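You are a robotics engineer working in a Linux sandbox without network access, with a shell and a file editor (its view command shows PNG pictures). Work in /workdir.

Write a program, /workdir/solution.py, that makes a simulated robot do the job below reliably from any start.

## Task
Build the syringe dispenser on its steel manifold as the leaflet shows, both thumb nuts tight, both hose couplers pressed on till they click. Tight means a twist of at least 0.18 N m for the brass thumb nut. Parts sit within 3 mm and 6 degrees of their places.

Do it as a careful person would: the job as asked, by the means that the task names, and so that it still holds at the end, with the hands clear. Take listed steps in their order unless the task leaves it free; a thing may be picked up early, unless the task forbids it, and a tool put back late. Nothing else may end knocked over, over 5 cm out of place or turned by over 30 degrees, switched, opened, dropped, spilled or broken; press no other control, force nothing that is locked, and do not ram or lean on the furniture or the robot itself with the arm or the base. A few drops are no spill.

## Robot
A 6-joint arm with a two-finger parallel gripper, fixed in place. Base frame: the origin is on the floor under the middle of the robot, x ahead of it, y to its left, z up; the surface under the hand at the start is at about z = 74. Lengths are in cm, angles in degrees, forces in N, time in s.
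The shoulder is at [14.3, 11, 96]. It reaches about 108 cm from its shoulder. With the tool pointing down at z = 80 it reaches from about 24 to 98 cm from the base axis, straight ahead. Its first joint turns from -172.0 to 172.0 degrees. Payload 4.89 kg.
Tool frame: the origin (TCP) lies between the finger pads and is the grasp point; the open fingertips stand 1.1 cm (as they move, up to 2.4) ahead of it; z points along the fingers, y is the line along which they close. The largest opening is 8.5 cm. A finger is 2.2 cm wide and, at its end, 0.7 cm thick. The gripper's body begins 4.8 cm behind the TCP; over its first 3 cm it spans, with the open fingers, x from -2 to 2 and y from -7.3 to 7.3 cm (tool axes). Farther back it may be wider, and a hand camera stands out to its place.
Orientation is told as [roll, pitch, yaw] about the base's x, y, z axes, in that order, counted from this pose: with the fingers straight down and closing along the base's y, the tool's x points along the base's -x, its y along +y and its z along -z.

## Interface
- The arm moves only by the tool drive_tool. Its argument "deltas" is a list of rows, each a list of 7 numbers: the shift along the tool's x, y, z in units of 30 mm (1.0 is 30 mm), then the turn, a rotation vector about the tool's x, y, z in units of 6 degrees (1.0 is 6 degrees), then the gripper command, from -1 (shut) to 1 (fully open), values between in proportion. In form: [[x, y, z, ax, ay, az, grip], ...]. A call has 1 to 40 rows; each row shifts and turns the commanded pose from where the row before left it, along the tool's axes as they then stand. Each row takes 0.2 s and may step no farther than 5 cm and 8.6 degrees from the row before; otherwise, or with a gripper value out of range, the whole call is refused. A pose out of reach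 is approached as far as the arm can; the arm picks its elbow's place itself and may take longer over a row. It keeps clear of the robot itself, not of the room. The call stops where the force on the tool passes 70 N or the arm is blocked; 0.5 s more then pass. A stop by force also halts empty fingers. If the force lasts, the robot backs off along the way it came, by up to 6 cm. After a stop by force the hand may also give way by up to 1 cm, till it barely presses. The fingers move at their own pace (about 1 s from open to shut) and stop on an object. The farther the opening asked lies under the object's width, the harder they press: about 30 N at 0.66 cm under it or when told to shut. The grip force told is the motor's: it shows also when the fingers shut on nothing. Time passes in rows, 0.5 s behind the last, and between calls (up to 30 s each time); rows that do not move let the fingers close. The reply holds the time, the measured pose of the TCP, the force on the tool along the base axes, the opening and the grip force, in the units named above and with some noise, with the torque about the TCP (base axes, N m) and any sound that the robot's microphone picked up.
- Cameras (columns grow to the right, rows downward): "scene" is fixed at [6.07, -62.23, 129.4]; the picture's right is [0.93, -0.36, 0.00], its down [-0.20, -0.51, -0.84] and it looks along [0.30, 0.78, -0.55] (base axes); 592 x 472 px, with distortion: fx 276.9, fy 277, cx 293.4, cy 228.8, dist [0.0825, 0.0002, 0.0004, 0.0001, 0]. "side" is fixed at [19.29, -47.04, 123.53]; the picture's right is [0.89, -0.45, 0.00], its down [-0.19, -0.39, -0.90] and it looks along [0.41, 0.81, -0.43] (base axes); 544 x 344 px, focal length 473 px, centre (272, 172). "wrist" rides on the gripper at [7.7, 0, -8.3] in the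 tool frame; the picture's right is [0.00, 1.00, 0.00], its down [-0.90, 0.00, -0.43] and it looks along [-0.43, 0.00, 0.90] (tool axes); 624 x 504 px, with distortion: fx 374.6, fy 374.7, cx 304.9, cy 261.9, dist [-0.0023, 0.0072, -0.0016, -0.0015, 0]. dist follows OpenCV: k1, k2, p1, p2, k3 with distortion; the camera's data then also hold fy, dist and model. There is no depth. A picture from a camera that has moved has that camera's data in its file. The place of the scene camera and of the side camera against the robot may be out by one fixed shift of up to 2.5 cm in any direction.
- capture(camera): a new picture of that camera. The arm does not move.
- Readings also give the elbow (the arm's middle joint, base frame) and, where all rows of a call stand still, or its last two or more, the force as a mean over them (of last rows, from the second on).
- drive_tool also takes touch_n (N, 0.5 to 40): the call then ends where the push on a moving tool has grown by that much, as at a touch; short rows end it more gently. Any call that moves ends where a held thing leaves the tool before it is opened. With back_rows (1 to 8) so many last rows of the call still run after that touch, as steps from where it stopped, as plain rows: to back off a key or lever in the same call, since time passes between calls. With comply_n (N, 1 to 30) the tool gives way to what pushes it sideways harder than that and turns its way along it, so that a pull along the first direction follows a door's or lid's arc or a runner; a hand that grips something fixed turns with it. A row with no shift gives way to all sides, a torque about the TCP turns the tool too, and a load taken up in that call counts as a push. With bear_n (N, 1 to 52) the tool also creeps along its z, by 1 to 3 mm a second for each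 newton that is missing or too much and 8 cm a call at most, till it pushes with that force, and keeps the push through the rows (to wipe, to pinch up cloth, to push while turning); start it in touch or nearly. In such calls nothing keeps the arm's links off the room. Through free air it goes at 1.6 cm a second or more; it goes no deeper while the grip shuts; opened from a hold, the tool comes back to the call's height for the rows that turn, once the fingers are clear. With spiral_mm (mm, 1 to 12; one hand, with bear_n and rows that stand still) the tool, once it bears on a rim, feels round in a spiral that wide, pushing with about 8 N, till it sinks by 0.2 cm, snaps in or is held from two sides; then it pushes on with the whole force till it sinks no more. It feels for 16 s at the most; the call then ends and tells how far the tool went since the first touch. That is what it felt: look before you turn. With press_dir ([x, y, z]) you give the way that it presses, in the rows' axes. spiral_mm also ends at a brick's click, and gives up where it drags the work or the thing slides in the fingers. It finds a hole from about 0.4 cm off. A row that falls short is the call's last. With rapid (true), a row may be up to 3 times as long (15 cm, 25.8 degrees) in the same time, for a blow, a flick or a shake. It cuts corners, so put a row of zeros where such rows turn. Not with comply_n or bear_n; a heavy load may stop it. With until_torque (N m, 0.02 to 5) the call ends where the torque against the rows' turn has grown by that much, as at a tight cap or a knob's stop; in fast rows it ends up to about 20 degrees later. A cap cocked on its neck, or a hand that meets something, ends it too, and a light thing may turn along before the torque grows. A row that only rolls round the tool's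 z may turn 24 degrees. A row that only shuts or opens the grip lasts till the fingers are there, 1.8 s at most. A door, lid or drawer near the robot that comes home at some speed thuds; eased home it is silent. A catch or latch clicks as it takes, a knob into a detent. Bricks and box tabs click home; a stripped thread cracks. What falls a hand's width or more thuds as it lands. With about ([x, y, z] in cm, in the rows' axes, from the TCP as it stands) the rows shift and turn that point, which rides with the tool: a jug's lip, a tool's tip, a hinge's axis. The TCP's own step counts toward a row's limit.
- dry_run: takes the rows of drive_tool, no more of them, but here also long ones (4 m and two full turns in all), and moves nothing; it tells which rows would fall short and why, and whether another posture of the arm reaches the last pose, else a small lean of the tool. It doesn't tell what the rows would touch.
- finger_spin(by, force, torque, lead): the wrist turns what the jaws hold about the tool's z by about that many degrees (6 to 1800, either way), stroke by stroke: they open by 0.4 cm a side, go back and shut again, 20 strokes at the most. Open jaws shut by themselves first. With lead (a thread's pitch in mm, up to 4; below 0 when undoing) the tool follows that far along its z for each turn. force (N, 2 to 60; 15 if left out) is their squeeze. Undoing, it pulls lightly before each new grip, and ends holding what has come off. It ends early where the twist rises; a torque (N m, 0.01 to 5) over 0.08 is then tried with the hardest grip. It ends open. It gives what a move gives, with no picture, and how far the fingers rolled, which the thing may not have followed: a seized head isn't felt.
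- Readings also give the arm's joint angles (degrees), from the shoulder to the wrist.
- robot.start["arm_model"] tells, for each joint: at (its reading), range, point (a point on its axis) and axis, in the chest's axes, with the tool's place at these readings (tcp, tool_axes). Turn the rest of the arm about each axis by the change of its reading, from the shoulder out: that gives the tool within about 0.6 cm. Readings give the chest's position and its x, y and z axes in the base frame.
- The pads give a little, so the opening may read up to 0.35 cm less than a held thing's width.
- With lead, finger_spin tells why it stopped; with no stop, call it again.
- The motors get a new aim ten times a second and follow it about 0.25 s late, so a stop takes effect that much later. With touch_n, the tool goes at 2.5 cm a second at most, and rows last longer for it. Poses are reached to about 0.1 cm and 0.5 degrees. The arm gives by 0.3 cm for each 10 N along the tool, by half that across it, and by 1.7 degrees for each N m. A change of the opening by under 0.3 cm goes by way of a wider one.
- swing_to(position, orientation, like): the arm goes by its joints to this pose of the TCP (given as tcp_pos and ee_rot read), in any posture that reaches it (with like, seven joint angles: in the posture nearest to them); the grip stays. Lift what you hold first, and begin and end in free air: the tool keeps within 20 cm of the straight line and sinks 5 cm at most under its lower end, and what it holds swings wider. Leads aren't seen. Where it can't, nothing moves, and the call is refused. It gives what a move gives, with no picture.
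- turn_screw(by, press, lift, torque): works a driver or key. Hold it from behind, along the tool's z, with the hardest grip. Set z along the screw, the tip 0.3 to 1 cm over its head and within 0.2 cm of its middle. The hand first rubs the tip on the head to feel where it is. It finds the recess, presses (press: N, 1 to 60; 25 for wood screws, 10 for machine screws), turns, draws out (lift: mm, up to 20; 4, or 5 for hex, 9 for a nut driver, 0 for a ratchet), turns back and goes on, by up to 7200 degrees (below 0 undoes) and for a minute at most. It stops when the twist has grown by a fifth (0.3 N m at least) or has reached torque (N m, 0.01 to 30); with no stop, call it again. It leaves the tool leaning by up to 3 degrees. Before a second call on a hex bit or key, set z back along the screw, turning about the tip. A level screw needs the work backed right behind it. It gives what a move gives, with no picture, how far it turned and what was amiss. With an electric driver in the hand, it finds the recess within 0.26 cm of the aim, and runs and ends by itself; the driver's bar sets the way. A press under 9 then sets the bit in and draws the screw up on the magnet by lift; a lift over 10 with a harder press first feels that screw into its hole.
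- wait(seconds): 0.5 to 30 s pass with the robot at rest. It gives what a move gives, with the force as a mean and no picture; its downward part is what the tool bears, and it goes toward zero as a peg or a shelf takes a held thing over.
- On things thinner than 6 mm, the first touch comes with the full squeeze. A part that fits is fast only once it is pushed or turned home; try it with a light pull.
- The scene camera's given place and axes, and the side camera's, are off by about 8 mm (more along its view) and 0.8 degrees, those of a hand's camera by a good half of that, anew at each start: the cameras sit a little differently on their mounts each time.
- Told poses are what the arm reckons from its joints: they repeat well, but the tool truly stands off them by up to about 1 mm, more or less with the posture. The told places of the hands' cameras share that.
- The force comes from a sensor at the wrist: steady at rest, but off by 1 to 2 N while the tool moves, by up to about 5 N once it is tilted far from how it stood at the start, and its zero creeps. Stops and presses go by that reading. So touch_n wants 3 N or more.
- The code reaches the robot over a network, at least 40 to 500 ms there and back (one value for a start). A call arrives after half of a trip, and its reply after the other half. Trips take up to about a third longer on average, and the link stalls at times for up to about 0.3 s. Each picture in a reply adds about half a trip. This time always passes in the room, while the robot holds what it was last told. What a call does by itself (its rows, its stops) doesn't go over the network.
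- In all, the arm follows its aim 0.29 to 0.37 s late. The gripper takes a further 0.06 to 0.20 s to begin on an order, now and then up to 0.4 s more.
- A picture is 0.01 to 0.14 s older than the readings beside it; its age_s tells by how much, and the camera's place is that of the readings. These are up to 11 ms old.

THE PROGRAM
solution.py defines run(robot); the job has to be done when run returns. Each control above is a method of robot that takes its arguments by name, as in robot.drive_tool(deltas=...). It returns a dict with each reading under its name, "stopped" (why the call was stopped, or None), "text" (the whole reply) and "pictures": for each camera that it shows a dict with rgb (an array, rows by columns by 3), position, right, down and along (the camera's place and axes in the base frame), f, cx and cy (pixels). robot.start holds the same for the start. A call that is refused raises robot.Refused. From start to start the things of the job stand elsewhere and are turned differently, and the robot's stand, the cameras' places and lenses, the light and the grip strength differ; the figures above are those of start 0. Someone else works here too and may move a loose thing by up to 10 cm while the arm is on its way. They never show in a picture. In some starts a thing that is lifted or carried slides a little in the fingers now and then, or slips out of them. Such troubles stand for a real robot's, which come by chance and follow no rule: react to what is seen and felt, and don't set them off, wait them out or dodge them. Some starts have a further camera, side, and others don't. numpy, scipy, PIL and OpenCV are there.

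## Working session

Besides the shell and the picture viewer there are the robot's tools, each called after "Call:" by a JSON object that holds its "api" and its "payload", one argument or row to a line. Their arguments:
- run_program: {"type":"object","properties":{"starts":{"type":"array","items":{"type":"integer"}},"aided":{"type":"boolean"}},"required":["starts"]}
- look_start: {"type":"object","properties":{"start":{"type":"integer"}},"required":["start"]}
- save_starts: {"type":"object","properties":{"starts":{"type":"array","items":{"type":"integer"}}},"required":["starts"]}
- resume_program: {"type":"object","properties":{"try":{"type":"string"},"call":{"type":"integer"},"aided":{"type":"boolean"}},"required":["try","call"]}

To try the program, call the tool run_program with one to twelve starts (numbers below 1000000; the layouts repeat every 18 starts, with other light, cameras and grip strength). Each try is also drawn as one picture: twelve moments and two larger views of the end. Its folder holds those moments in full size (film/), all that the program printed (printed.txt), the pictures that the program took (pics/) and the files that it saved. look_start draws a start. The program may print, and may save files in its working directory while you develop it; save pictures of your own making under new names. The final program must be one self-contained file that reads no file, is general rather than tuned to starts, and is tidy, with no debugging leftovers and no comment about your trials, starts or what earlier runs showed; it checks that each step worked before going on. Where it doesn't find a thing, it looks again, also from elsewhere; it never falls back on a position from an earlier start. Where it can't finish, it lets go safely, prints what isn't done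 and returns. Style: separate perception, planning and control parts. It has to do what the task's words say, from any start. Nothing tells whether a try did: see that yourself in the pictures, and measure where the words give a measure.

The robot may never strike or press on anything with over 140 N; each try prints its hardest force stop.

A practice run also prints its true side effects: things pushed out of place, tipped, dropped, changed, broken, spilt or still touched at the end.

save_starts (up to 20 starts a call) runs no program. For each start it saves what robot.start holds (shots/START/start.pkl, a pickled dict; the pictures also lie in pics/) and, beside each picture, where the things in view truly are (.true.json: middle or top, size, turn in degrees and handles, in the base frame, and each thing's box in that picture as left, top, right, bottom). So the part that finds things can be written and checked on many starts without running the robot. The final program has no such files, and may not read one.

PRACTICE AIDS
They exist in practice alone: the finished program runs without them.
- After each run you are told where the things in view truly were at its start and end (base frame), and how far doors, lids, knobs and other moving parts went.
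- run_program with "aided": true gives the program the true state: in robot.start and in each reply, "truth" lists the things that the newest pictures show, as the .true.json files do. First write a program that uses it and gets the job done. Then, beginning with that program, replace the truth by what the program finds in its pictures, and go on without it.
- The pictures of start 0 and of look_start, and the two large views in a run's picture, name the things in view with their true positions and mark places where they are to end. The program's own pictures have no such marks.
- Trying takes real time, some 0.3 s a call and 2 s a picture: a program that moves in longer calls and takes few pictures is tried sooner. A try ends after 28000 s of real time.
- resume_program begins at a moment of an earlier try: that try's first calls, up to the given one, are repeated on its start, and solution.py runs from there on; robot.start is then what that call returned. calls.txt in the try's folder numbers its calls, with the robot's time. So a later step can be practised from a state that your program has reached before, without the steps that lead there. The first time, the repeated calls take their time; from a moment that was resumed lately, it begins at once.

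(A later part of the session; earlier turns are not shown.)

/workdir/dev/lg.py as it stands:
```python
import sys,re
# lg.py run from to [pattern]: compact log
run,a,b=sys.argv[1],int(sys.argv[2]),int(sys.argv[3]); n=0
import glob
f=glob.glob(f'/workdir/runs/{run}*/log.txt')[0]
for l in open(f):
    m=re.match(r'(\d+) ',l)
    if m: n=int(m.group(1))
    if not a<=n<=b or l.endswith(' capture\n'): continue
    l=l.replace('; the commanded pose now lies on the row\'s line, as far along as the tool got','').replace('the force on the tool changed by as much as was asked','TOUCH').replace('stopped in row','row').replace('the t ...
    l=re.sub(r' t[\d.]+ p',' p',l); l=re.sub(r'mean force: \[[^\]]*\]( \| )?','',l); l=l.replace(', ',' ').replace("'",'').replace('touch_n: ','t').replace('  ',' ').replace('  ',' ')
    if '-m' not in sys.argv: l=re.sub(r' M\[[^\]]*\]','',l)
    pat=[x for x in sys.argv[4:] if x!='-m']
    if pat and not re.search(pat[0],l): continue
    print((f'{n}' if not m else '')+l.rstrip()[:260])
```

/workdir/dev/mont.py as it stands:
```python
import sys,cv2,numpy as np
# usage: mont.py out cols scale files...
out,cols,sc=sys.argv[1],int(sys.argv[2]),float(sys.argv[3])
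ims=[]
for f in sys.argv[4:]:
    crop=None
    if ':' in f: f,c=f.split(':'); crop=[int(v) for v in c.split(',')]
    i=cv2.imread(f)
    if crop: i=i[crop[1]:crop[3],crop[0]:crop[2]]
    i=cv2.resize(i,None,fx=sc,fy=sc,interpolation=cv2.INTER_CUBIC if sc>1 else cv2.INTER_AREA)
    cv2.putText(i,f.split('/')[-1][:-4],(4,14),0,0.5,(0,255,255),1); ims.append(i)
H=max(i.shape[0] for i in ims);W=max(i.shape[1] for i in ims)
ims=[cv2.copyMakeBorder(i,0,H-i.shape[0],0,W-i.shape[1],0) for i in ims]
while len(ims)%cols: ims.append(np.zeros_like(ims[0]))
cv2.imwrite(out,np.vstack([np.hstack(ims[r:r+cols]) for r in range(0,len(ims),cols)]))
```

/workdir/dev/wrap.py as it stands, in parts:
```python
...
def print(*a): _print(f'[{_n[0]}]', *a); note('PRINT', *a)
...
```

Call:
{"api": "run_program", "payload": {
  "starts": [3,6,11,15,17,10],
  "aided": true
}}

```text
start 3: the program ran to its end; ended at 1260 s after 539 calls; force stops 0; side effects: dp plunger1 is still touched; picture: runs/012_start3/film.png
truly, at the start (base frame, cm): dispenser manifold middle [57.6, 20.0, 79.6], turned -96.0 degrees; seal ring middle [46.2, 54.5, 74.5], turned 47.0 degrees; amber barrel middle [50.4, 43.1, 77.2], turned -44.0 degrees; plunger middle [72.1, 1.4, 77.8], turned -77.0 degrees; seal ring middle [43.9, 41.9, 74.5], turned -118.0 degrees; amber barrel middle [49.4, 31.5, 77.2], turned -54.0 degrees; plunger middle [73.1, -3.1, 77.8], turned -77.0 degrees; seal ring middle [60.4, 45.6, 74.5], turned -122.0 degrees; amber barrel middle [65.5, 58.8, 77.2], turned -46.0 degrees; plunger middle [74.2, -7.6, 77.8], turned -77.0 degrees; seal ring middle [54.5, 46.6, 74.5], turned 114.0 degrees; amber barrel middle [72.4, 31.9, 77.2], turned 13.0 degrees; plunger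 middle [75.2, -12.1, 77.8], turned -77.0 degrees; clamp plate middle [61.5, -5.6, 75.9], turned -82.0 degrees; drive bar middle [54.5, -6.6, 76.1], turned -82.0 degrees; spacer sleeve middle [66.2, 39.7, 78.5], turned -92.0 degrees
truly, at the end (base frame, cm): dispenser manifold middle [57.5, 20.0, 79.6], turned -96.0 degrees; seal ring middle [58.0, 14.5, 77.1], turned 101.0 degrees; amber barrel middle [58.3, 18.1, 80.7], turned -39.0 degrees; plunger middle [59.0, 25.1, 83.3], turned -73.0 degrees; seal ring middle [59.1, 25.2, 77.1], turned -137.0 degrees; amber barrel middle [59.0, 25.2, 80.8], turned -48.0 degrees; plunger middle [59.2, 22.3, 100.8], turned 100.0 degrees; seal ring middle [58.7, 21.6, 77.1], turned -129.0 degrees; amber barrel middle [58.0, 14.5, 80.7], turned -42.0 degrees; plunger middle [74.2, -7.6, 77.8], turned -77.0 degrees; seal ring middle [58.3, 18.1, 77.1], turned 117.0 degrees; amber barrel middle [58.7, 21.6, 80.7], turned 19.0 degrees; plunger middle [75.2, -12.1, 77.8], turned -77.0 degrees; clamp plate middle [58.5, 19.8, 83.5], turned -96.0 degrees; drive bar middle [54.5, -6.6, 76.1], turned -82.0 degrees; spacer sleeve middle [59.4, 28.8, 79.9], turned -87.0 degrees
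[93] Trying again: the fingers did not close on the seal ring.
[451] Trying again: the plunger stopped 0.5 cm short of its seat.
[474] Trying again: the manifold is not where it was.
[497] Trying again: the manifold is not where it was.
[518] Trying again: there is no room to put the plunger on.
[539] Trying again: there is no room to put the plunger on.
Traceback (most recent call last):
  File "solution.py", line 1707, in run
    try: _run(_Spy(robot))
         ~~~~^^^^^^^^^^^^^
  File "solution.py", line 1616, in run
    Job(robot).run()
    ~~~~~~~~~~~~~~^^
  File "solution.py", line 1612, in run
    self.fit(seat)
    ~~~~~~~~^^^^^^
  File "solution.py", line 1685, in g
    r = f(*a, **k)
  File "solution.py", line 1606, in fit
    raise Unfinished(f"the {seat.kind.name} could not be put on")
<run_path>.Unfinished: the plunger could not be put on

start 6: the program ran to its end; ended at 1100 s after 490 calls; force stops 0; side effects: dp plunger2 is still touched; picture: runs/012_start6/film.png
truly, at the start (base frame, cm): dispenser manifold middle [68.6, 13.3, 79.6], turned -92.0 degrees; seal ring middle [58.1, 45.1, 74.5], turned -32.0 degrees; amber barrel middle [59.8, 15.9, 77.2], turned -105.0 degrees; plunger middle [79.5, -6.7, 77.8], turned -101.0 degrees; seal ring middle [68.4, 50.6, 74.5], turned 65.0 degrees; amber barrel middle [73.2, 53.4, 77.2], turned 54.0 degrees; plunger middle [78.6, -11.2, 77.8], turned -101.0 degrees; seal ring middle [61.4, 23.0, 74.5], turned -143.0 degrees; amber barrel middle [80.8, 35.0, 77.2], turned 129.0 degrees; plunger middle [77.7, -15.7, 77.8], turned -101.0 degrees; seal ring middle [50.7, 2.3, 74.5], turned 39.0 degrees; amber barrel middle [76.2, 29.5, 77.2], turned 38.0 degrees; plunger middle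 [76.9, -20.3, 77.8], turned -101.0 degrees; clamp plate middle [66.5, -15.7, 75.9], turned -104.0 degrees; drive bar middle [59.7, -14.0, 76.1], turned -104.0 degrees; spacer sleeve middle [69.5, 33.5, 78.5], turned -90.0 degrees
truly, at the end (base frame, cm): dispenser manifold middle [68.6, 13.3, 79.6], turned -92.0 degrees; seal ring middle [69.6, 11.4, 77.1], turned -35.0 degrees; amber barrel middle [69.8, 18.7, 80.7], turned -105.0 degrees; plunger middle [69.8, 18.6, 83.2], turned -103.0 degrees; seal ring middle [69.4, 7.8, 77.1], turned 90.0 degrees; amber barrel middle [69.5, 7.9, 80.7], turned 54.0 degrees; plunger middle [80.8, -35.0, 74.7], turned 29.0 degrees; seal ring middle [69.8, 18.6, 77.1], turned -114.0 degrees; amber barrel middle [69.6, 11.4, 80.7], turned 127.0 degrees; plunger middle [69.8, 14.9, 90.7], turned -104.0 degrees; seal ring middle [69.7, 15.1, 77.1], turned 28.0 degrees; amber barrel middle [69.7, 15.1, 80.7], turned 36.0 degrees; plunger middle [76.9, -20.3, 77.8], turned -101.0 degrees; clamp plate middle [69.6, 13.2, 83.5], turned -92.0 degrees; drive bar middle [59.7, -14.0, 76.1], turned -104.0 degrees; spacer sleeve middle [69.9, 22.2, 79.9], turned -91.0 degrees
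[398] Trying again: the manifold is not where it was.
[421] Trying again: the manifold is not where it was.
[437] Trying again: the plunger is not in the fingers.
[467] Trying again: the manifold is not where it was.
[490] Trying again: the manifold is not where it was.
Traceback (most recent call last):
  File "solution.py", line 1707, in run
    try: _run(_Spy(robot))
         ~~~~^^^^^^^^^^^^^
  File "solution.py", line 1616, in run
    Job(robot).run()
    ~~~~~~~~~~~~~~^^
  File "solution.py", line 1612, in run
    self.fit(seat)
    ~~~~~~~~^^^^^^
  File "solution.py", line 1685, in g
    r = f(*a, **k)
  File "solution.py", line 1606, in fit
    raise Unfinished(f"the {seat.kind.name} could not be put on")
<run_path>.Unfinished: the plunger could not be put on

start 11: the program ran to its end; ended at 1199 s after 563 calls; force stops 0; side effects: dp plunger2 is still touched; picture: runs/012_start11/film.png
truly, at the start (base frame, cm): dispenser manifold middle [60.5, 7.6, 79.6], turned -75.0 degrees; seal ring middle [53.4, 48.2, 74.5], turned -5.0 degrees; amber barrel middle [41.8, 38.2, 77.2], turned 164.0 degrees; plunger middle [65.9, -14.6, 77.8], turned -82.0 degrees; seal ring middle [71.8, 32.9, 74.5], turned 165.0 degrees; amber barrel middle [50.7, 33.2, 77.2], turned 30.0 degrees; plunger middle [66.6, -19.1, 77.8], turned -82.0 degrees; seal ring middle [47.2, 54.6, 74.5], turned -52.0 degrees; amber barrel middle [63.9, 21.9, 77.2], turned -173.0 degrees; plunger middle [67.2, -23.7, 77.8], turned -82.0 degrees; seal ring middle [54.1, 52.9, 74.5], turned 127.0 degrees; amber barrel middle [70.4, 20.0, 77.2], turned -63.0 degrees; plunger middle [67.9, -28.2, 77.8], turned -82.0 degrees; clamp plate middle [47.3, -20.4, 75.9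], turned -111.0 degrees; drive bar middle [40.7, -17.9, 76.1], turned -111.0 degrees; spacer sleeve middle [59.5, 28.5, 78.5], turned -90.0 degrees
truly, at the end (base frame, cm): dispenser manifold middle [60.5, 7.6, 79.6], turned -75.0 degrees; seal ring middle [61.0, 9.6, 77.1], turned -25.0 degrees; amber barrel middle [62.8, 2.6, 80.7], turned 169.0 degrees; plunger middle [60.1, 13.0, 83.2], turned -77.0 degrees; seal ring middle [60.1, 13.0, 77.1], turned -141.0 degrees; amber barrel middle [61.9, 6.2, 80.8], turned 32.0 degrees; plunger middle [61.0, 9.6, 83.2], turned -76.0 degrees; seal ring middle [62.8, 2.6, 77.1], turned 12.0 degrees; amber barrel middle [61.0, 9.6, 80.7], turned -170.0 degrees; plunger middle [65.7, 4.8, 100.9], turned 78.0 degrees; seal ring middle [61.9, 6.1, 77.1], turned 131.0 degrees; amber barrel middle [60.0, 13.1, 80.7], turned -59.0 degrees; plunger middle [67.9, -28.2, 77.8], turned -82.0 degrees; clamp plate middle [61.5, 7.9, 83.5], turned -75.0 degrees; drive bar middle [40.7, -17.9, 76.1], turned -111.0 degrees; spacer sleeve middle [63.8, -0.8, 79.9], turned -86.0 degrees
[319] Trying again: the fingers did not close on the thumb nut.
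[475] Trying again: the plunger stopped 0.5 cm short of its seat.
[498] Trying again: the manifold is not where it was.
[521] Trying again: the manifold is not where it was.
[542] Trying again: there is no room to put the plunger on.
[563] Trying again: there is no room to put the plunger on.
Traceback (most recent call last):
  File "solution.py", line 1707, in run
    try: _run(_Spy(robot))
         ~~~~^^^^^^^^^^^^^
  File "solution.py", line 1616, in run
    Job(robot).run()
    ~~~~~~~~~~~~~~^^
  File "solution.py", line 1612, in run
    self.fit(seat)
    ~~~~~~~~^^^^^^
  File "solution.py", line 1685, in g
    r = f(*a, **k)
  File "solution.py", line 1606, in fit
    raise Unfinished(f"the {seat.kind.name} could not be put on")
<run_path>.Unfinished: the plunger could not be put on

start 15: the program ran to its end; ended at 1199 s after 563 calls; force stops 0; side effects: dp plunger2 is still touched; picture: runs/012_start15/film.png
truly, at the start (base frame, cm): dispenser manifold middle [71.2, 15.2, 79.6], turned -81.0 degrees; seal ring middle [58.1, 29.0, 74.5], turned -146.0 degrees; amber barrel middle [86.7, 34.1, 77.2], turned -88.0 degrees; plunger middle [79.1, -9.4, 77.8], turned -81.0 degrees; seal ring middle [80.3, 21.4, 74.5], turned -76.0 degrees; amber barrel middle [71.0, 49.5, 77.2], turned 101.0 degrees; plunger middle [79.8, -14.0, 77.8], turned -81.0 degrees; seal ring middle [81.1, 11.0, 74.5], turned 166.0 degrees; amber barrel middle [71.3, 28.9, 77.2], turned 15.0 degrees; plunger middle [80.5, -18.5, 77.8], turned -81.0 degrees; seal ring middle [65.7, 40.8, 74.5], turned 153.0 degrees; amber barrel middle [83.8, 30.1, 77.2], turned -121.0 degrees; plunger middle [81.2, -23.1, 77.8], turned -81.0 degrees; clamp plate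 middle [67.5, -15.8, 75.9], turned -77.0 degrees; drive bar middle [60.7, -17.3, 76.1], turned -77.0 degrees; spacer sleeve middle [74.5, 33.5, 78.5], turned -90.0 degrees
truly, at the end (base frame, cm): dispenser manifold middle [71.1, 15.2, 79.6], turned -81.0 degrees; seal ring middle [72.4, 13.6, 77.1], turned -147.0 degrees; amber barrel middle [72.4, 13.7, 80.7], turned -88.0 degrees; plunger middle [71.3, 20.7, 83.2], turned -82.0 degrees; seal ring middle [71.9, 17.2, 77.1], turned -90.0 degrees; amber barrel middle [73.0, 10.1, 80.7], turned 100.0 degrees; plunger middle [71.9, 17.2, 83.2], turned -82.0 degrees; seal ring middle [71.3, 20.7, 77.1], turned -148.0 degrees; amber barrel middle [71.3, 20.8, 80.7], turned 16.0 degrees; plunger middle [75.5, 14.4, 100.7], turned 119.0 degrees; amber barrel middle [71.9, 17.2, 80.7], turned -121.0 degrees; plunger middle [81.2, -23.1, 77.8], turned -81.0 degrees; clamp plate middle [72.1, 15.5, 83.5], turned -81.0 degrees; drive bar middle [60.7, -17.3, 76.1], turned -77.0 degrees; spacer sleeve middle [70.7, 24.3, 79.9], turned -89.0 degrees; spacer sleeve middle [73.6, 6.6, 79.9], turned -90.0 degrees
[156] Trying again: the fingers did not close on the seal ring.
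[471] Trying again: the manifold is not where it was.
[496] Trying again: the manifold is not where it was.
[519] Trying again: the manifold is not where it was.
[542] Trying again: the manifold is not where it was.
[563] Trying again: there is no room to put the plunger on.
Traceback (most recent call last):
  File "solution.py", line 1707, in run
    try: _run(_Spy(robot))
         ~~~~^^^^^^^^^^^^^
  File "solution.py", line 1616, in run
    Job(robot).run()
    ~~~~~~~~~~~~~~^^
  File "solution.py", line 1612, in run
    self.fit(seat)
    ~~~~~~~~^^^^^^
  File "solution.py", line 1685, in g
    r = f(*a, **k)
  File "solution.py", line 1606, in fit
    raise Unfinished(f"the {seat.kind.name} could not be put on")
<run_path>.Unfinished: the plunger could not be put on

start 17: the program ran to its end; ended at 1653 s after 562 calls; force stops 0; side effects: dp plunger2 is still touched; picture: runs/012_start17/film.png
truly, at the start (base frame, cm): dispenser manifold middle [69.0, 29.8, 79.6], turned -92.0 degrees; seal ring middle [47.7, 43.9, 74.5], turned 109.0 degrees; amber barrel middle [59.5, 30.2, 77.2], turned 178.0 degrees; plunger middle [78.5, 16.1, 77.8], turned -94.0 degrees; seal ring middle [59.2, 33.9, 74.5], turned -133.0 degrees; amber barrel middle [54.9, 56.7, 77.2], turned 127.0 degrees; plunger middle [78.2, 11.5, 77.8], turned -94.0 degrees; seal ring middle [76.1, 75.5, 74.5], turned -168.0 degrees; amber barrel middle [81.7, 29.5, 77.2], turned -72.0 degrees; plunger middle [77.8, 6.9, 77.8], turned -94.0 degrees; seal ring middle [51.8, 43.8, 74.5], turned 15.0 degrees; amber barrel middle [52.4, 46.2, 77.2], turned 112.0 degrees; plunger middle [77.5, 2.3, 77.8], turned -94.0 degrees; clamp plate middle [61.8, 3.7, 75.9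], turned -68.0 degrees; drive bar middle [55.4, 1.1, 76.1], turned -68.0 degrees; spacer sleeve middle [71.5, 47.0, 78.5], turned -99.0 degrees
truly, at the end (base frame, cm): dispenser manifold middle [69.0, 29.8, 79.6], turned -92.0 degrees; seal ring middle [70.0, 31.5, 77.1], turned 84.0 degrees; amber barrel middle [70.2, 35.2, 80.7], turned 178.0 degrees; plunger middle [70.1, 35.1, 83.2], turned -86.0 degrees; seal ring middle [70.1, 35.2, 77.1], turned -148.0 degrees; amber barrel middle [69.8, 24.4, 80.7], turned 125.0 degrees; plunger middle [70.1, 31.5, 83.2], turned -96.0 degrees; seal ring middle [69.8, 24.4, 77.1], turned -171.0 degrees; amber barrel middle [70.1, 31.5, 80.7], turned -74.0 degrees; plunger middle [82.2, 16.1, 110.9], turned -156.0 degrees; seal ring middle [69.9, 28.0, 77.1], turned 11.0 degrees; amber barrel middle [69.9, 28.0, 80.7], turned 114.0 degrees; plunger middle [77.5, 2.3, 77.8], turned -94.0 degrees; clamp plate middle [69.9, 29.7, 83.5], turned -92.0 degrees; drive bar middle [55.4, 1.1, 76.1], turned -68.0 degrees; spacer sleeve middle [70.2, 38.7, 79.9], turned -101.0 degrees
[132] Trying again: the seal ring is not where it was.
[470] Trying again: the manifold is not where it was.
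[493] Trying again: the manifold is not where it was.
[516] Trying again: the manifold is not where it was.
[539] Trying again: the manifold is not where it was.
[562] Trying again: the manifold is not where it was.
Traceback (most recent call last):
  File "solution.py", line 1707, in run
    try: _run(_Spy(robot))
         ~~~~^^^^^^^^^^^^^
  File "solution.py", line 1616, in run
    Job(robot).run()
    ~~~~~~~~~~~~~~^^
  File "solution.py", line 1612, in run
    self.fit(seat)
    ~~~~~~~~^^^^^^
  File "solution.py", line 1685, in g
    r = f(*a, **k)
  File "solution.py", line 1606, in fit
    raise Unfinished(f"the {seat.kind.name} could not be put on")
<run_path>.Unfinished: the plunger could not be put on

start 10: the program ran to its end; ended at 695 s after 424 calls; force stops 0; side effects: none; picture: runs/012_start10/film.png
truly, at the start (base frame, cm): dispenser manifold middle [72.0, 22.4, 79.6], turned -80.0 degrees; seal ring middle [74.4, 38.0, 74.5], turned -4.0 degrees; amber barrel middle [60.5, 44.6, 77.2], turned -68.0 degrees; plunger middle [86.4, 0.9, 77.8], turned -91.0 degrees; seal ring middle [65.2, 43.8, 74.5], turned -65.0 degrees; amber barrel middle [89.3, 36.9, 77.2], turned 48.0 degrees; plunger middle [86.3, -3.7, 77.8], turned -91.0 degrees; seal ring middle [78.9, 37.7, 74.5], turned -41.0 degrees; amber barrel middle [66.9, 56.3, 77.2], turned -2.0 degrees; plunger middle [86.2, -8.3, 77.8], turned -91.0 degrees; seal ring middle [66.2, 37.0, 74.5], turned 29.0 degrees; amber barrel middle [86.0, 59.3, 77.2], turned 18.0 degrees; plunger middle [86.1, -12.9, 77.8], turned -91.0 degrees; clamp plate middle [77.2, -5.9, 75.9], turned -74.0 degrees; drive bar middle [70.5, -7.8, 76.1], turned -74.0 degrees; spacer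 sleeve middle [79.5, 43.5, 78.5], turned -90.0 degrees
truly, at the end (base frame, cm): dispenser manifold middle [72.0, 22.4, 79.6], turned -80.0 degrees; seal ring middle [72.7, 24.4, 77.1], turned -2.0 degrees; amber barrel middle [72.7, 24.3, 80.7], turned -58.0 degrees; plunger middle [86.4, 0.9, 77.8], turned -91.0 degrees; seal ring middle [72.1, 27.8, 77.1], turned -106.0 degrees; amber barrel middle [72.1, 27.9, 80.7], turned 48.0 degrees; plunger middle [86.3, -3.7, 77.8], turned -91.0 degrees; seal ring middle [73.3, 20.8, 77.1], turned -41.0 degrees; amber barrel middle [73.3, 20.8, 80.7], turned -2.0 degrees; plunger middle [86.2, -8.3, 77.8], turned -91.0 degrees; seal ring middle [73.9, 17.2, 77.1], turned 51.0 degrees; amber barrel middle [73.8, 17.2, 80.7], turned 18.0 degrees; plunger middle [86.1, -12.9, 77.8], turned -91.0 degrees; clamp plate middle [77.2, -5.9, 75.9], turned -74.0 degrees; drive bar middle [70.5, -7.8, 76.1], turned -74.0 degrees; spacer sleeve middle [71.4, 31.4, 79.9], turned -80.0 degrees
[94] Trying again: the fingers did not close on the seal ring.
[332] Trying again: something new stands near the clamp plate.
[355] Trying again: something new stands near the clamp plate.
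[378] Trying again: something new stands near the clamp plate.
[401] Trying again: something new stands near the clamp plate.
[424] Trying again: something new stands near the clamp plate.
Traceback (most recent call last):
  File "solution.py", line 1707, in run
    try: _run(_Spy(robot))
         ~~~~^^^^^^^^^^^^^
  File "solution.py", line 1616, in run
    Job(robot).run()
    ~~~~~~~~~~~~~~^^
  File "solution.py", line 1612, in run
    self.fit(seat)
    ~~~~~~~~^^^^^^
  File "solution.py", line 1685, in g
    r = f(*a, **k)
  File "solution.py", line 1606, in fit
    raise Unfinished(f"the {seat.kind.name} could not be put on")
<run_path>.Unfinished: the clamp plate could not be put on
```

```bash
cd /workdir; for s in 3 6 11 15 17 10; do echo "== $s"; python3 dev/lg.py 012_start$s/ 0 999 'TRUE new|PRINT|heard: [^s]' 2>/dev/null | cut -c1-150 | head -12; done 2>&1 | head -5; sed -i 's#runs/{run}\*/log#runs/{run}/log#' dev/lg.py;  for s in 3 6 11 15 17 10; do echo "== $s"; python3 dev/lg.py 012_start$s 0 999 'TRUE new|did not close|heard: [^s]|nut left' | cut -c1-170 | head -12; done
```

```text
== 3
== 6
== 11
== 15
== 17
== 3
90 # TRUE new seal ring [47.1 48.2 74.5] tilt 0
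93 # PRINT Trying again: the fingers did not close on the seal ring.
356 # nut left 0.1815766375535759
378 # nut left 0.09167698307454941
== 6
328 # nut left 0.12136071021809869
350 # nut left 0.4637729097143648
437 6r [ 0.12 -24.98 -0.02] g0.0 p[68.77 -14.59 108.1] e[-0.1 0.3 0.2] F[-0.1 0.3 -0.2] g0.0/15.1 heard: thud
437 # TRUE new plunger [74.4 -26.1 79.5] tilt 144
438 1r [0. 0. 0.] g0.0 p[68.78 -14.54 108.11] e[-0.1 0.2 0.2] F[0.5 0.3 -0.2] g0.0/28.4 heard: thud | row 1: the held thing left the tool; the commanded pose is now the m
438 # TRUE new plunger [80.8 -35.0 74.7] tilt 84
== 11
319 # PRINT Trying again: the fingers did not close on the thumb nut.
357 # nut left 0.45355736593512574
378 # nut left 0.20417763292178392
== 15
153 # TRUE new seal ring [64.4 31.5 74.5] tilt 0
156 # PRINT Trying again: the fingers did not close on the seal ring.
353 # nut left 0.23341576994009472
374 # nut left 0.5117868769176255
== 17
365 # nut left 0.24506273798965594
404 # nut left -0.10647036924869724
== 10
91 # TRUE new seal ring [72.7 44.2 74.5] tilt 0
94 # PRINT Trying again: the fingers did not close on the seal ring.
```

```bash
cd /workdir; python3 dev/lg.py 012_start6 0 440 'TRUE in hand|MOUNT' | cut -c1-110 | awk '/MOUNT/{printf "\n%s %s %s:", $1,$4,$5; next} {match($0,/err \[[^]]*\] tilt [0-9]+/); printf " %s%s", $1, substr($0,RSTART+3,RLENGTH-3)}' | sed 's/tilt /t/g'
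```

```text
40 blue coupler:
66 red coupler: 93 [ 0.15 -0.05 -0.14] t0
93 seal ring: 95 [ 0.11 0.03 -0.08] t0 97 [ 0.16 -0.04 -0.08] t0 114 [ 0.16 0.03 -0.09] t0
114 seal ring: 116 [ 0.1 -0.02 -0.06] t0 118 [ 0.14 0.03 -0. ] t0 135 [ 0.12 0.05 -0.1 ] t0
135 seal ring: 137 [ 0.17 0.04 -0.13] t0 139 [ 0.09 0.01 -0.09] t0 156 [ 0.16 -0.02 -0.08] t2
156 seal ring: 158 [ 0.14 0.05 -0.1 ] t1 160 [ 0.11 0.01 -0.1 ] t1 177 [ 0.06 0.02 -0.08] t0
177 barrel (-5.4: 179 [ 0.04 0. -0.05] t0 181 [ 0.11 0.03 -0.05] t0 198 [ 0.04 0.06 -0.07] t0
198 barrel (-1.8: 200 [-0.01 0.01 -0.11] t0 202 [ 0.02 0.06 -0.05] t0 219 [ 0.07 0.05 -0.09] t0
219 barrel (1.8: 221 [ 0.1 0.02 -0.07] t1 223 [ 0.07 0. -0.08] t0 239 [ 0.09 0.01 -0.12] t0
239 barrel (5.4: 241 [ 0.12 -0. -0.03] t0 243 [ 0.12 -0.07 -0.07] t0 259 [ 0.1 0.04 -0.1 ] t0
259 spacer sleeve: 261 [ 0.11 -0.02 -0.12] t0
278 spacer sleeve: 297 [ 0.12 0.05 -0.1 ] t0
297 clamp plate: 299 [ 0.1 -0.02 -0.04] t0
317 thumb nut:
339 thumb nut: 361 [-0.05 -0.06 -0.09] t0
361 plunger (-5.4: 363 [-0.09 -0.06 0.01] t1 365 [ 0.14 -0. 0. ] t3 394 [-0.07 -0.09 -0.08] t1
394 plunger (-1.8: 396 [-0.05 -0.06 -0.09] t1 398 [-0.06 -0.08 0.22] t1 401 [-0.02 -0.02 0.31] t1 403 [-0.07 -0. 0.28] t1 405 [-0.06 -0.04 0.25] t1 407 [-0.1 -0.08 0.27] t0 409 [-0.05 -0.03 0.21] t0 411 [-0.12 -0.07 0.27] t1 413 [-0.04 -0.05 0.36] t0 415 [-0.08 0.04 0.31] t0 417 [-0.12 -0.1 0.36] t0 419 [-0.11 0.02 0.38] t0
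419 plunger (-1.8: 421 [-0.04 -0.01 0.4 ] t1 424 [-0.02 -0.01 0.46] t0 426 [-0.07 -0.04 0.47] t0 428 [-0.1 -0.04 0.46] t0 430 [-0.08 -0.05 0.43] t0 432 [-0.05 -0.05 0.46] t0 434 [-0.09 -0.08 0.36] t0 436 [-0.09 0. 0.4 ] t0
```

```bash
cd /workdir; cat shots/*/pics/000_wrist.true.json | grep -o '"name": "[^"]*"' | sort | uniq -c; python3 dev/lg.py 012_start6 339 354 -m | cut -c1-250;  python3 dev/lg.py 012_start17 352 412 'spin|bear|t4.0|nut' | cut -c1-220
```

```text
    152 "name": "amber barrel"
     38 "name": "clamp plate"
     38 "name": "dispenser manifold"
     38 "name": "drive bar"
    152 "name": "plunger"
    151 "name": "seal ring"
     39 "name": "spacer sleeve"
339 3r [ 0. -0. -1.8] g0.0 p[48.17 44.09 78.61] e[-0.1 0.0 -90.0] F[0.2 0.5 -1.2] M[-0.07 0.02 -0.02] g2.48/34.8
339 # MOUNT thumb nut (9.0 1.0 9.8)
339 # placing room 0.59
340 16r [-39.57 21.74 -12.7 ] g0.0 p[69.25 4.33 91.43] e[0.0 0.0 -91.4] F[0.3 0.2 -0.7] M[-0.03 0.05 -0.02] g2.48/35.2
341 # in hand was [ 0.04 -0. 2.86] 0.0
341 # still 2.18 [0.04 0. 2.8 ] slid 2.23 [0.12 0. 2.69] [ 0.01 1.65 -0. ]
341 # in hand now [0.04 0. 2.8 ] 0.0 merit 1.7
341 # manifold 0.81 [68.73 13.32 73.87] -91.79
342 5r [-0.07 0.2 2.36] g0.0 {t5} p[69.42 4.27 89.05] e[0.0 0.0 -91.5] F[-0.3 0.5 -0.4] M[-0.08 -0.05 -0.01] g2.48/34.7
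343 1r [-0.02 0.03 0.48] g0.0 {t5} p[69.43 4.2 88.59] e[-0.1 0.0 -91.5] F[0.1 0.0 -0.6] M[-0.02 0.01 -0.01] g2.48/34.5
344 1r [0.05 0.02 0.37] g0.0 {t5} p[69.52 4.27 88.16] e[0.4 0.3 -91.4] F[-0.2 -0.1 -0.1] M[0.01 -0.02 -0.01] g2.48/35.0
345 6r [-0. -0.01 0.84] g0.0 {t4.0} p[69.52 4.27 88.03] e[0.4 0.3 -91.4] F[0.5 0.0 0.1] M[-0.01 0.04 -0.02] g2.48/34.6 row 4: TOUCH
346 5r [0. 0. 0.] g0.0 {bear_n: 9 spiral_mm: 3} p[69.38 4.17 87.2] e[0.1 0.0 -91.5] F[-0.5 0.5 0.1] M[-0.13 -0.12 0.0] g2.48/34.6 went: [-0.13 -0.11 -0.83] | row 5: it sank and bears again or is held from two sides; the commanded pose is now the meas
347 11r [ 0. -0. 1.03] g0.0 {t4.0} p[69.38 4.17 87.2] e[0.1 0.0 -91.5] F[-0.4 0.4 0.2] M[-0.07 -0.1 -0.01] g2.48/34.9 row 4: TOUCH
348 finger_spin {by: 1800 force: 20 torque: 0.3 lead: 0.8} p[69.47 4.27 87.1] e[0.2 -0.5 -161.7] F[0.0 -0.2 0.1] M[0.03 -0.01 0.0] g3.8/0.1 fingers rolled: 970.0 | strokes: 6
349 finger_spin {by: 1800 force: 20 torque: 0.3 lead: 0.8} p[69.47 4.29 86.97] e[0.1 -0.6 -161.4] F[-0.7 -0.4 -0.4] M[0.05 -0.12 -0.02] g3.8/0.1 fingers rolled: 900.0 | strokes: 6
350 finger_spin {by: 1800 force: 20 torque: 0.3 lead: 0.8} p[69.4 4.24 86.93] e[-0.4 -0.6 -87.8] F[0.3 0.1 -0.2] M[-0.02 0.03 -0.01] g3.8/0.1 fingers rolled: 330.0 | strokes: 4 | stopped: the twist at the wrist rose to the torque asked for
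350 # nut left 0.4637729097143648
351 1r [0. 0. 0.] g3.3 p[69.41 4.24 86.93] e[-0.4 -0.6 -87.8] F[0.1 0.3 -0.2] M[-0.05 0.01 -0.01] g3.31/0.1
352 3r [-0.04 -0.03 -3.85] g3.3 p[69.42 4.24 90.76] e[-0.4 -0.6 -87.8] F[0.3 0.2 0.2] M[-0.03 0.03 -0.02] g3.31/0.0
353 1r [0. 0. 0.] g5.5 p[69.42 4.24 90.77] e[-0.4 -0.6 -87.8] F[-0.2 0.1 0.0] M[-0.02 -0.03 -0.04] g5.53/0.0
354 # confirm thumb nut 0.73 1.84 [-0. -0.04 0.14]
354 # PICK plunger [79.5 -6.62 74.43] [0. 0. 1.]
354 # MOUNT thumb nut (-9.0 1.0 9.8)
360 7r [-0.01 -0. 0.96] g0.0 {t4.0} p[70.27 38.78 87.71] e[0.2 0.3 88.0] F[-0.6 1.0 -1.3] g2.48/20.3 row 6: TOUCH
361 5r [0. 0. 0.] g0.0 {bear_n: 9 spiral_mm: 3} p[70.27 38.82 87.0] e[0.2 0.4 88.4] F[-0.3 0.3 -1.0] g2.48/20.9 went: [-0.01 0.01 -0.03] | row 5: it sank and bears again or is held from two sides; the commanded pose is n
362 11r [-0.01 -0. 1. ] g0.0 {t4.0} p[70.27 38.82 87.0] e[0.2 0.4 88.4] F[0.2 0.7 -0.6] g2.48/21.0 row 4: TOUCH
363 finger_spin {by: 1800 force: 20 torque: 0.3 lead: 0.8} p[70.26 38.72 86.68] e[-0.9 -1.0 -131.3] F[0.3 0.9 -0.6] g3.8/0.1 fingers rolled: 1120.0 | strokes: 7
364 finger_spin {by: 1800 force: 20 torque: 0.3 lead: 0.8} p[70.23 38.73 86.53] e[-0.8 -0.5 -131.7] F[0.7 1.0 -0.7] g3.8/0.1 fingers rolled: 900.0 | strokes: 6
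365 finger_spin {by: 1800 force: 20 torque: 0.3 lead: 0.8} p[70.29 38.73 86.54] e[-0.8 0.5 -92.0] F[-0.3 0.1 -1.5] g3.8/0.1 fingers rolled: 130.0 | strokes: 4 | stopped: the twist at the wrist rose to the torque asked fo
365 # nut left 0.24506273798965594
369 # confirm thumb nut 0.81 1.87 [-0.01 0.02 0.15]
369 # PICK thumb nut [73.99 68.03 73.89] [0. 0. 1.]
382 # PICK thumb nut [61.96 55.73 73.89] [-0. -0. 1.]
389 # MOUNT thumb nut (9.0 1.0 9.8)
395 7r [ 0. -0. 0.92] g0.0 {t4.0} p[69.68 20.68 87.3] e[0.1 -0.3 -91.8] F[0.8 -0.3 -1.1] g2.48/20.4
396 12r [ 0.01 -0. 1.15] g0.0 {t4.0} p[69.65 20.68 87.16] e[0.0 -0.3 -91.8] F[0.1 0.2 -0.4] g2.48/20.5 row 3: TOUCH
397 finger_spin {by: 1800 force: 20 torque: 0.3 lead: 0.8} p[69.65 20.74 86.97] e[-0.5 -0.5 -141.8] F[0.6 0.5 -0.5] g3.8/0.0 fingers rolled: 950.0 | strokes: 6
398 finger_spin {by: 1800 force: 20 torque: 0.3 lead: 0.8} p[69.69 20.76 86.79] e[-0.7 -0.5 -142.1] F[0.5 0.7 -0.9] g3.8/0.0 fingers rolled: 900.0 | strokes: 6
399 finger_spin {by: 1800 force: 20 torque: 0.3 lead: 0.8} p[69.72 20.78 86.73] e[-0.7 -0.6 -142.2] F[0.3 0.2 -0.8] g3.76/0.0 fingers rolled: 900.0 | strokes: 6
400 finger_spin {by: 1800 force: 20 torque: 0.3 lead: 0.8} p[69.7 20.73 86.59] e[0.0 1.0 -40.3] F[0.4 0.2 -0.9] g3.92/0.1 fingers rolled: 799.0 | strokes: 7
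401 finger_spin {by: 1800 force: 20 torque: 0.3 lead: 0.8} p[69.68 20.75 86.52] e[-1.0 0.2 -140.1] F[0.6 1.3 -1.2] g3.8/0.1 fingers rolled: 821.0 | strokes: 7
402 finger_spin {by: 1800 force: 20 torque: 0.3 lead: 0.8} p[69.64 20.74 86.46] e[-0.3 0.2 -140.1] F[0.9 1.2 -0.6] g3.92/0.2 fingers rolled: 900.0 | strokes: 6
403 finger_spin {by: 1800 force: 20 torque: 0.3 lead: 0.8} p[69.68 20.77 86.39] e[0.0 0.1 -43.8] F[0.9 1.3 -0.2] g3.96/0.1 fingers rolled: 445.0 | strokes: 8
404 finger_spin {by: 1800 force: 20 torque: 0.3 lead: 0.8} p[69.65 20.77 86.34] e[-0.2 -0.4 -143.7] F[0.7 1.0 -0.2] g3.8/0.2 fingers rolled: 821.0 | strokes: 7
404 # nut left -0.10647036924869724
408 # confirm thumb nut 0.75 1.95 [-0. -0. 0.07]
```

```bash
cd /workdir; python3 dev/lg.py 012_start3 388 452 'MOUNT|t4.0|t6.0|bear|TRUE|still|neck|manifold|TOUCH|confirm' | cut -c1-180; tail -1 runs/012_start3/log.txt
```

```text
389 # TRUE in hand [-0.15 -0.1 3.15] err [-0.05 -0.1 -0.08] tilt 0 tool 0
389 # MOUNT plunger (-5.4 1.0 5.9)
391 # TRUE in hand [-0.1 0. 3.19] err [-0. 0. -0.04] tilt 1 tool 1
391 # still 1.45 [-0.11 -0. 6.56] slid 1.24 [-0.42 0. 5.98] [-0.04 -2.42 0. ]
391 # manifold 0.91 [57.53 19.87 73.83] -95.89
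391 # neck [-0.02 0.12 -2.29]
393 # TRUE in hand [-0.08 -0.01 3.18] err [ 0.02 -0. -0.03] tilt 0 tool 0
393 # still 1.57 [-0.12 -0. 6.56] slid 1.84 [-0.5 -0.01 6.56] [ 0.03 -3.39 -0. ]
393 # manifold 0.92 [57.54 19.89 73.83] -95.8
393 # neck [ 0. 0.06 -2.28]
397 6r [-0.06 0. 0.85] g0.0 {t4.0} p[59.03 25.39 90.38] e[-0.3 3.9 -66.1] F[1.6 0.0 1.4] g1.6/28.8 row 5: TOUCH
400 7r [-0.06 -0. 0.94] g0.0 {t4.0} p[59.2 25.34 90.37] e[0.1 3.6 -66.1] F[1.9 0.2 1.0] g1.6/29.0 row 6: TOUCH
403 7r [-0.06 -0. 0.95] g0.0 {t4.0} p[59.09 25.44 90.38] e[0.1 3.6 -66.1] F[1.3 0.3 0.8] g1.6/28.6 row 5: TOUCH
406 7r [-0.07 0. 0.96] g0.0 {t4.0} p[58.92 25.27 90.38] e[-0.3 3.9 -66.1] F[1.7 0.3 0.8] g1.6/28.6 row 5: TOUCH
409 7r [-0.06 -0. 0.96] g0.0 {t4.0} p[59.09 25.15 90.1] e[0.0 3.5 -66.1] F[1.4 -0.3 -0.1] g1.6/28.9 row 6: TOUCH
412 7r [-0.06 -0. 0.99] g0.0 {t4.0} p[59.37 25.24 90.4] e[0.1 3.7 -66.1] F[1.7 0.4 0.9] g1.6/28.4 row 6: TOUCH
415 7r [-0.06 -0. 0.95] g0.0 {t4.0} p[59.21 25.62 90.39] e[0.1 3.7 -66.1] F[1.7 0.2 1.0] g1.6/29.0 row 6: TOUCH
418 7r [-0.06 -0. 0.97] g0.0 {t4.0} p[58.97 25.62 90.39] e[0.1 3.7 -66.1] F[1.8 0.1 0.9] g1.6/28.6 row 4: TOUCH
421 7r [-0.06 -0. 0.96] g0.0 {t4.0} p[58.81 25.52 90.41] e[0.2 3.7 -66.1] F[1.6 0.0 0.8] g1.6/28.3 row 5: TOUCH
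424 7r [-0.06 0. 0.96] g0.0 {t4.0} p[58.78 25.21 90.39] e[-0.2 3.4 -66.1] F[1.4 0.3 0.8] g1.6/28.8 row 4: TOUCH
427 6r [-0.06 -0. 0.9 ] g0.0 {t4.0} p[59.04 25.03 89.76] e[0.0 4.0 -66.1] F[2.3 0.5 0.5] g1.6/28.8
428 7r [-0.19 0. 2.69] g0.0 {t6.0} p[59.02 25.0 87.1] e[0.0 4.0 -66.1] F[2.9 0.8 1.4] g1.6/28.9
429 9r [-0.09 0. 1.33] g0.0 {t4.0} p[59.05 25.01 86.42] e[0.0 4.0 -66.1] F[2.6 0.6 1.2] g1.6/28.7 row 7: TOUCH
433 # confirm plunger 0.67 1.36 [ 0.03 -0.09 0.17]
433 # TRUE seat plunger [-0.09 -0.1 0.29] tilt 1
440 # TRUE in hand [0.01 0. 3.16] err [-0.01 0. -0.09] tilt 1 tool 0
440 # MOUNT plunger (-1.8 1.0 5.9)
442 # TRUE in hand [ 0.04 -0.04 3.17] err [ 0.02 -0.04 -0.08] tilt 1 tool 0
442 # still 1.83 [0.01 0.02 6.58] slid 1.76 [-0.32 0. 6.56] [ 0.07 -2.99 0. ]
442 # manifold 0.83 [57.59 19.89 73.82] -95.86
442 # neck [ 0.02 -0.02 -2.25]
444 # TRUE in hand [0.02 0.01 3.14] err [ 0. 0. -0.09] tilt 1 tool 1
444 # still 1.95 [0.01 0.03 6.56] slid 2.12 [-0.35 0.02 6.56] [ 0.08 -3.15 0.01]
444 # manifold 0.84 [57.63 19.72 73.82] -95.91
444 # neck [-0.09 -0.03 -2.15]
448 7r [0. 0.01 0.91] g0.0 {t4.0} p[58.79 21.48 89.35] e[-0.6 -0.1 -65.5] F[1.9 1.1 0.8] g1.6/28.5
449 7r [0. 0.03 2.66] g0.0 {t6.0} p[58.77 21.46 86.76] e[-0.4 0.0 -65.5] F[1.9 1.9 1.4] g1.6/29.2
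450 10r [0. 0.01 1.37] g0.0 {t4.0} p[58.78 21.5 86.4] e[-0.5 -0.1 -65.5] F[2.6 1.4 1.3] g1.6/28.7 row 5: TOUCH
451 5r [0. 0. 0.] g0.0 {bear_n: 12 spiral_mm: 2} p[58.67 21.41 86.36] e[0.2 0.4 -65.9] F[2.4 1.2 0.5] g1.57/29.3 went: [-0.1 -0.05 -0.02] | row 5: it sank and bears again or is hel
   # cpu 62.892321591
```

```bash
cd /workdir
cat > solution.py <<'EOF'
def run(robot):
    for stroke in range(3):
        robot.drive_tool(deltas=[[0,0,0,0,0,-4,-0.1]]*6)
        r = robot.drive_tool(deltas=[[0]*6+[-1]]*2)
        out = [f"yaw {r['ee_rot'][2]} g {r['finger_gap']} z {r['tcp_pos'][2]} M0 {r['moment'][2]}:"]
        for i in range(18):
            r = robot.drive_tool(deltas=[[0,0,0,0,0,8/6,-1]]+[[0]*6+[-1]]*2)
            out.append(f"{r['moment'][2]}{r.get('heard') or ''}")
            if abs(r['moment'][2]) > 0.45: break
        print(' '.join(out), r['ee_rot'], r['force'])
        robot.drive_tool(deltas=[[0]*6+[-0.1]])
        if abs(r['moment'][2]) > 0.45: break
    robot.drive_tool(deltas=[[0,0,0,0,0,-4,-0.1]]*4)
    robot.drive_tool(deltas=[[0]*6+[-1]]*2)
    r = robot.drive_tool(deltas=[[0,0,0,0,0,0.5,-1]]*20, until_torque=0.22)
    print(r['moment'], r['ee_rot'], r['stopped'])
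    r = robot.drive_tool(deltas=[[0]*6+[-1]]*3); print(r['moment'])
EOF
```

```text
(no output)
```

Call:
{"api": "resume_program", "payload": {
  "try": "012_start17",
  "call": 398
}}

```text
start 17: the program ran to its end; ended at 1077 s after 67 calls; force stops 0; side effects: dp nut0 is still touched; picture: runs/013_start17/film.png
truly, at the start (base frame, cm): dispenser manifold middle [69.0, 29.8, 79.6], turned -92.0 degrees; seal ring middle [47.7, 43.9, 74.5], turned 109.0 degrees; amber barrel middle [59.5, 30.2, 77.2], turned 178.0 degrees; plunger middle [78.5, 16.1, 77.8], turned -94.0 degrees; seal ring middle [59.2, 33.9, 74.5], turned -133.0 degrees; amber barrel middle [54.9, 56.7, 77.2], turned 127.0 degrees; plunger middle [78.2, 11.5, 77.8], turned -94.0 degrees; seal ring middle [76.1, 75.5, 74.5], turned -168.0 degrees; amber barrel middle [81.7, 29.5, 77.2], turned -72.0 degrees; plunger middle [77.8, 6.9, 77.8], turned -94.0 degrees; seal ring middle [51.8, 43.8, 74.5], turned 15.0 degrees; amber barrel middle [52.4, 46.2, 77.2], turned 112.0 degrees; plunger middle [77.5, 2.3, 77.8], turned -94.0 degrees; clamp plate middle [61.8, 3.7, 75.9], turned -68.0 degrees; drive bar middle [55.4, 1.1, 76.1], turned -68.0 degrees; spacer sleeve middle [71.5, 47.0, 78.5], turned -99.0 degrees
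truly, at the end (base frame, cm): dispenser manifold middle [69.0, 29.8, 79.6], turned -92.0 degrees; seal ring middle [70.0, 31.5, 77.1], turned 85.0 degrees; amber barrel middle [70.1, 35.1, 80.7], turned 177.0 degrees; plunger middle [78.5, 16.1, 77.8], turned -94.0 degrees; seal ring middle [70.1, 35.1, 77.1], turned -149.0 degrees; amber barrel middle [69.8, 24.4, 80.7], turned 125.0 degrees; plunger middle [78.2, 11.5, 77.8], turned -94.0 degrees; seal ring middle [69.8, 24.4, 77.1], turned -171.0 degrees; amber barrel middle [70.1, 31.6, 80.7], turned -74.0 degrees; plunger middle [77.8, 6.9, 77.8], turned -94.0 degrees; seal ring middle [69.9, 28.0, 77.1], turned 11.0 degrees; amber barrel middle [69.9, 28.0, 80.7], turned 114.0 degrees; plunger middle [77.5, 2.3, 77.8], turned -94.0 degrees; clamp plate middle [69.9, 29.7, 83.5], turned -92.0 degrees; drive bar middle [55.4, 1.1, 76.1], turned -68.0 degrees; spacer sleeve middle [70.2, 38.7, 79.9], turned -100.0 degrees
yaw 1.7 g 2.48 z 86.79 M0 0.03: 0.0 0.01 0.01 0.01 0.04 0.01 0.04 0.01 0.03 0.0 0.01 0.04 -0.01 0.01 0.0 0.02 -0.01 0.02 [-0.7, -0.5, -142.1] [-0.1, 0.8, -0.1]
yaw 2.1 g 2.48 z 86.74 M0 0.02: 0.01 -0.01 0.02 0.02 0.02 0.01 0.03 0.01 0.03 0.02 0.02 0.02 -0.01 0.03 0.0 0.04 0.01 0.03 [-0.7, -0.4, -141.9] [-0.6, 0.5, -1.0]
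yaw 2.0 g 2.48 z 86.76 M0 0.01: 0.03 0.06 0.06 0.09 0.16 0.16 0.15 0.07 -0.01 0.22 0.18 0.11 0.0 -0.04 0.14 0.11 0.05 0.01 [-0.6, -0.3, -142.0] [0.6, 0.2, -1.0]
[-0.05, -0.01, -0.02] [-0.6, 0.5, -79.3] stopped in row 13: the torque grew by the amount asked; the commanded pose is now the measured one
[-0.07, -0.01, -0.01]
```

```bash
cd /workdir; cat > solution.py <<'EOF'
def run(robot):
    for i in range(3):
        r = robot.finger_spin(by=1800, force=40, torque=0.25, lead=0.8)
        print(r['clock'], r['tcp_pos'], r['ee_rot'], r['fingers rolled'], r['strokes'], r['stopped'], r.get('heard'))
        if r['stopped']: break
    for i in range(3):
        r = robot.finger_spin(by=200, force=40, torque=0.25)
        print(r['clock'], r['ee_rot'], r['fingers rolled'], r['strokes'], r['stopped'], r.get('heard'))
    r = robot.drive_tool(deltas=[[0]*6+[-1]]*2)
    out = [f"g {r['finger_gap']} M0 {r['moment'][2]}:"]
    for i in range(30):
        r = robot.drive_tool(deltas=[[0,0,0,0,0,-4/6,-1]]+[[0]*6+[-1]]*1)
        out.append(f"{r['moment'][2]}/{r['finger_gap']}")
    print(' '.join(out))
EOF
```

```text
(no output)
```

Call:
{"api": "resume_program", "payload": {
  "try": "012_start17",
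  "call": 398
}}

```text
start 17: the program ran to its end; ended at 1149 s after 35 calls; force stops 0; side effects: dp nut0 is still touched; picture: runs/014_start17/film.png
truly, at the start (base frame, cm): dispenser manifold middle [69.0, 29.8, 79.6], turned -92.0 degrees; seal ring middle [47.7, 43.9, 74.5], turned 109.0 degrees; amber barrel middle [59.5, 30.2, 77.2], turned 178.0 degrees; plunger middle [78.5, 16.1, 77.8], turned -94.0 degrees; seal ring middle [59.2, 33.9, 74.5], turned -133.0 degrees; amber barrel middle [54.9, 56.7, 77.2], turned 127.0 degrees; plunger middle [78.2, 11.5, 77.8], turned -94.0 degrees; seal ring middle [76.1, 75.5, 74.5], turned -168.0 degrees; amber barrel middle [81.7, 29.5, 77.2], turned -72.0 degrees; plunger middle [77.8, 6.9, 77.8], turned -94.0 degrees; seal ring middle [51.8, 43.8, 74.5], turned 15.0 degrees; amber barrel middle [52.4, 46.2, 77.2], turned 112.0 degrees; plunger middle [77.5, 2.3, 77.8], turned -94.0 degrees; clamp plate middle [61.8, 3.7, 75.9], turned -68.0 degrees; drive bar middle [55.4, 1.1, 76.1], turned -68.0 degrees; spacer sleeve middle [71.5, 47.0, 78.5], turned -99.0 degrees
truly, at the end (base frame, cm): dispenser manifold middle [69.0, 29.8, 79.6], turned -92.0 degrees; seal ring middle [70.0, 31.5, 77.1], turned 85.0 degrees; amber barrel middle [70.1, 35.1, 80.8], turned 177.0 degrees; plunger middle [78.5, 16.1, 77.8], turned -94.0 degrees; seal ring middle [70.1, 35.1, 77.1], turned -149.0 degrees; amber barrel middle [69.8, 24.4, 80.7], turned 125.0 degrees; plunger middle [78.2, 11.5, 77.8], turned -94.0 degrees; seal ring middle [69.8, 24.4, 77.1], turned -171.0 degrees; amber barrel middle [70.1, 31.6, 80.7], turned -74.0 degrees; plunger middle [77.8, 6.9, 77.8], turned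 -94.0 degrees; seal ring middle [69.9, 28.0, 77.1], turned 11.0 degrees; amber barrel middle [69.9, 28.0, 80.7], turned 114.0 degrees; plunger middle [77.5, 2.3, 77.8], turned -94.0 degrees; clamp plate middle [69.9, 29.7, 83.5], turned -92.0 degrees; drive bar middle [55.4, 1.1, 76.1], turned -68.0 degrees; spacer sleeve middle [70.2, 38.7, 79.9], turned -100.0 degrees
1016.7 [69.69, 20.79, 86.7] [-0.9, 0.5, -80.6] 326.0 4 the twist at the wrist rose to the torque asked for None
1056.2 [-1.1, 0.8, -80.2] 180.0 5 the twist at the wrist rose to the torque asked for None
1072.7 [-0.9, 0.8, -80.6] 59.0 2 the twist at the wrist rose to the torque asked for None
1112.3 [-1.2, 0.2, -84.2] 186.0 5 the twist at the wrist rose to the torque asked for None
g 2.52 M0 0.05: -0.08/2.48 -0.22/2.52 -0.18/2.56 -0.12/2.56 -0.11/2.59 -0.09/2.59 -0.06/2.59 0.0/2.56 0.0/2.52 0.02/2.48 -0.2/2.48 -0.2/2.48 -0.17/2.48 -0.05/2.48 -0.08/2.48 -0.04/2.48 -0.03/2.48 -0.06/2.48 -0.02/2.48 -0.02/2.48 -0.02/2.48 -0.01/2.48 -0.01/2.48 -0.01/2.48 -0.02/2.48 -0.02/2.48 -0.03/2.48 0.0/2.48 -0.02/2.48 -0.03/2.48
```

```bash
cd /workdir; ls runs/012_start3/pics | head -6; ls runs/012_start3/pics | wc -l; cat runs/012_start3/pics/$(ls runs/012_start3/pics | grep json | sed -n 12p) | head -c 600
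python3 dev/lg.py 012_start10 328 334; python3 dev/mont.py /tmp/m.png 2 0.55 runs/012_start10/v332.jpg runs/012_start10/v355.jpg
```

```text
000_scene.json
000_scene.png
000_side.json
000_side.png
000_wrist.json
000_wrist.png
268
{"position": [31.86, -7.0, 116.12], "right": [0.0024, 1.0, 0.0012], "down": [0.9, -0.0028, 0.4358], "along": [0.4358, 0.0001, -0.9001], "f": 374.6, "cx": 304.9, "cy": 261.9, "fy": 374.7, "dist": [-0.0023, 0.0072, -0.0016, -0.0015, 0], "model": "radial", "age_s": 0.043}328 6r [-1.42 0. -7.89] g2.3 p[74.36 13.52 90.95] e[0.0 -10.2 69.1] F[0.0 0.2 -0.3] g2.27/0.0
329 1r [0. 0. 0.] g5.5 p[74.36 13.52 90.97] e[0.0 -10.2 69.1] F[0.3 0.0 0.0] g5.47/0.2
330 # confirm spacer sleeve 0.78 1.41 [-0.04 -0.06 0.11]
330 # TRUE seat spacer sleeve [-3.06 17.73 0.13] tilt 0
330 # PICK clamp plate [77.12 -5.86 75.54] [0. 0. 1.]
331 9r [18.73 -4.51 4.09] g8.5 p[77.19 -5.87 85.08] e[0.1 -0.1 106.4] F[-0.1 -0.2 1.0] g8.51/0.1
332 # part at [77.11 -5.83 75.84] strangers True
332 # PRINT Trying again: something new stands near the clamp plate.
333 5r [-0.01 0.01 -4.44] g8.5 p[77.2 -5.86 89.56] e[0.0 -0.1 106.4] F[0.3 -0.4 -0.3] g8.51/0.1
334 14r [ 10.03 17.42 -18.31] g8.5 p[53.93 -4.55 107.88] e[0.0 0.0 -0.1] F[0.2 0.3 0.7] g8.51/0.0
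```

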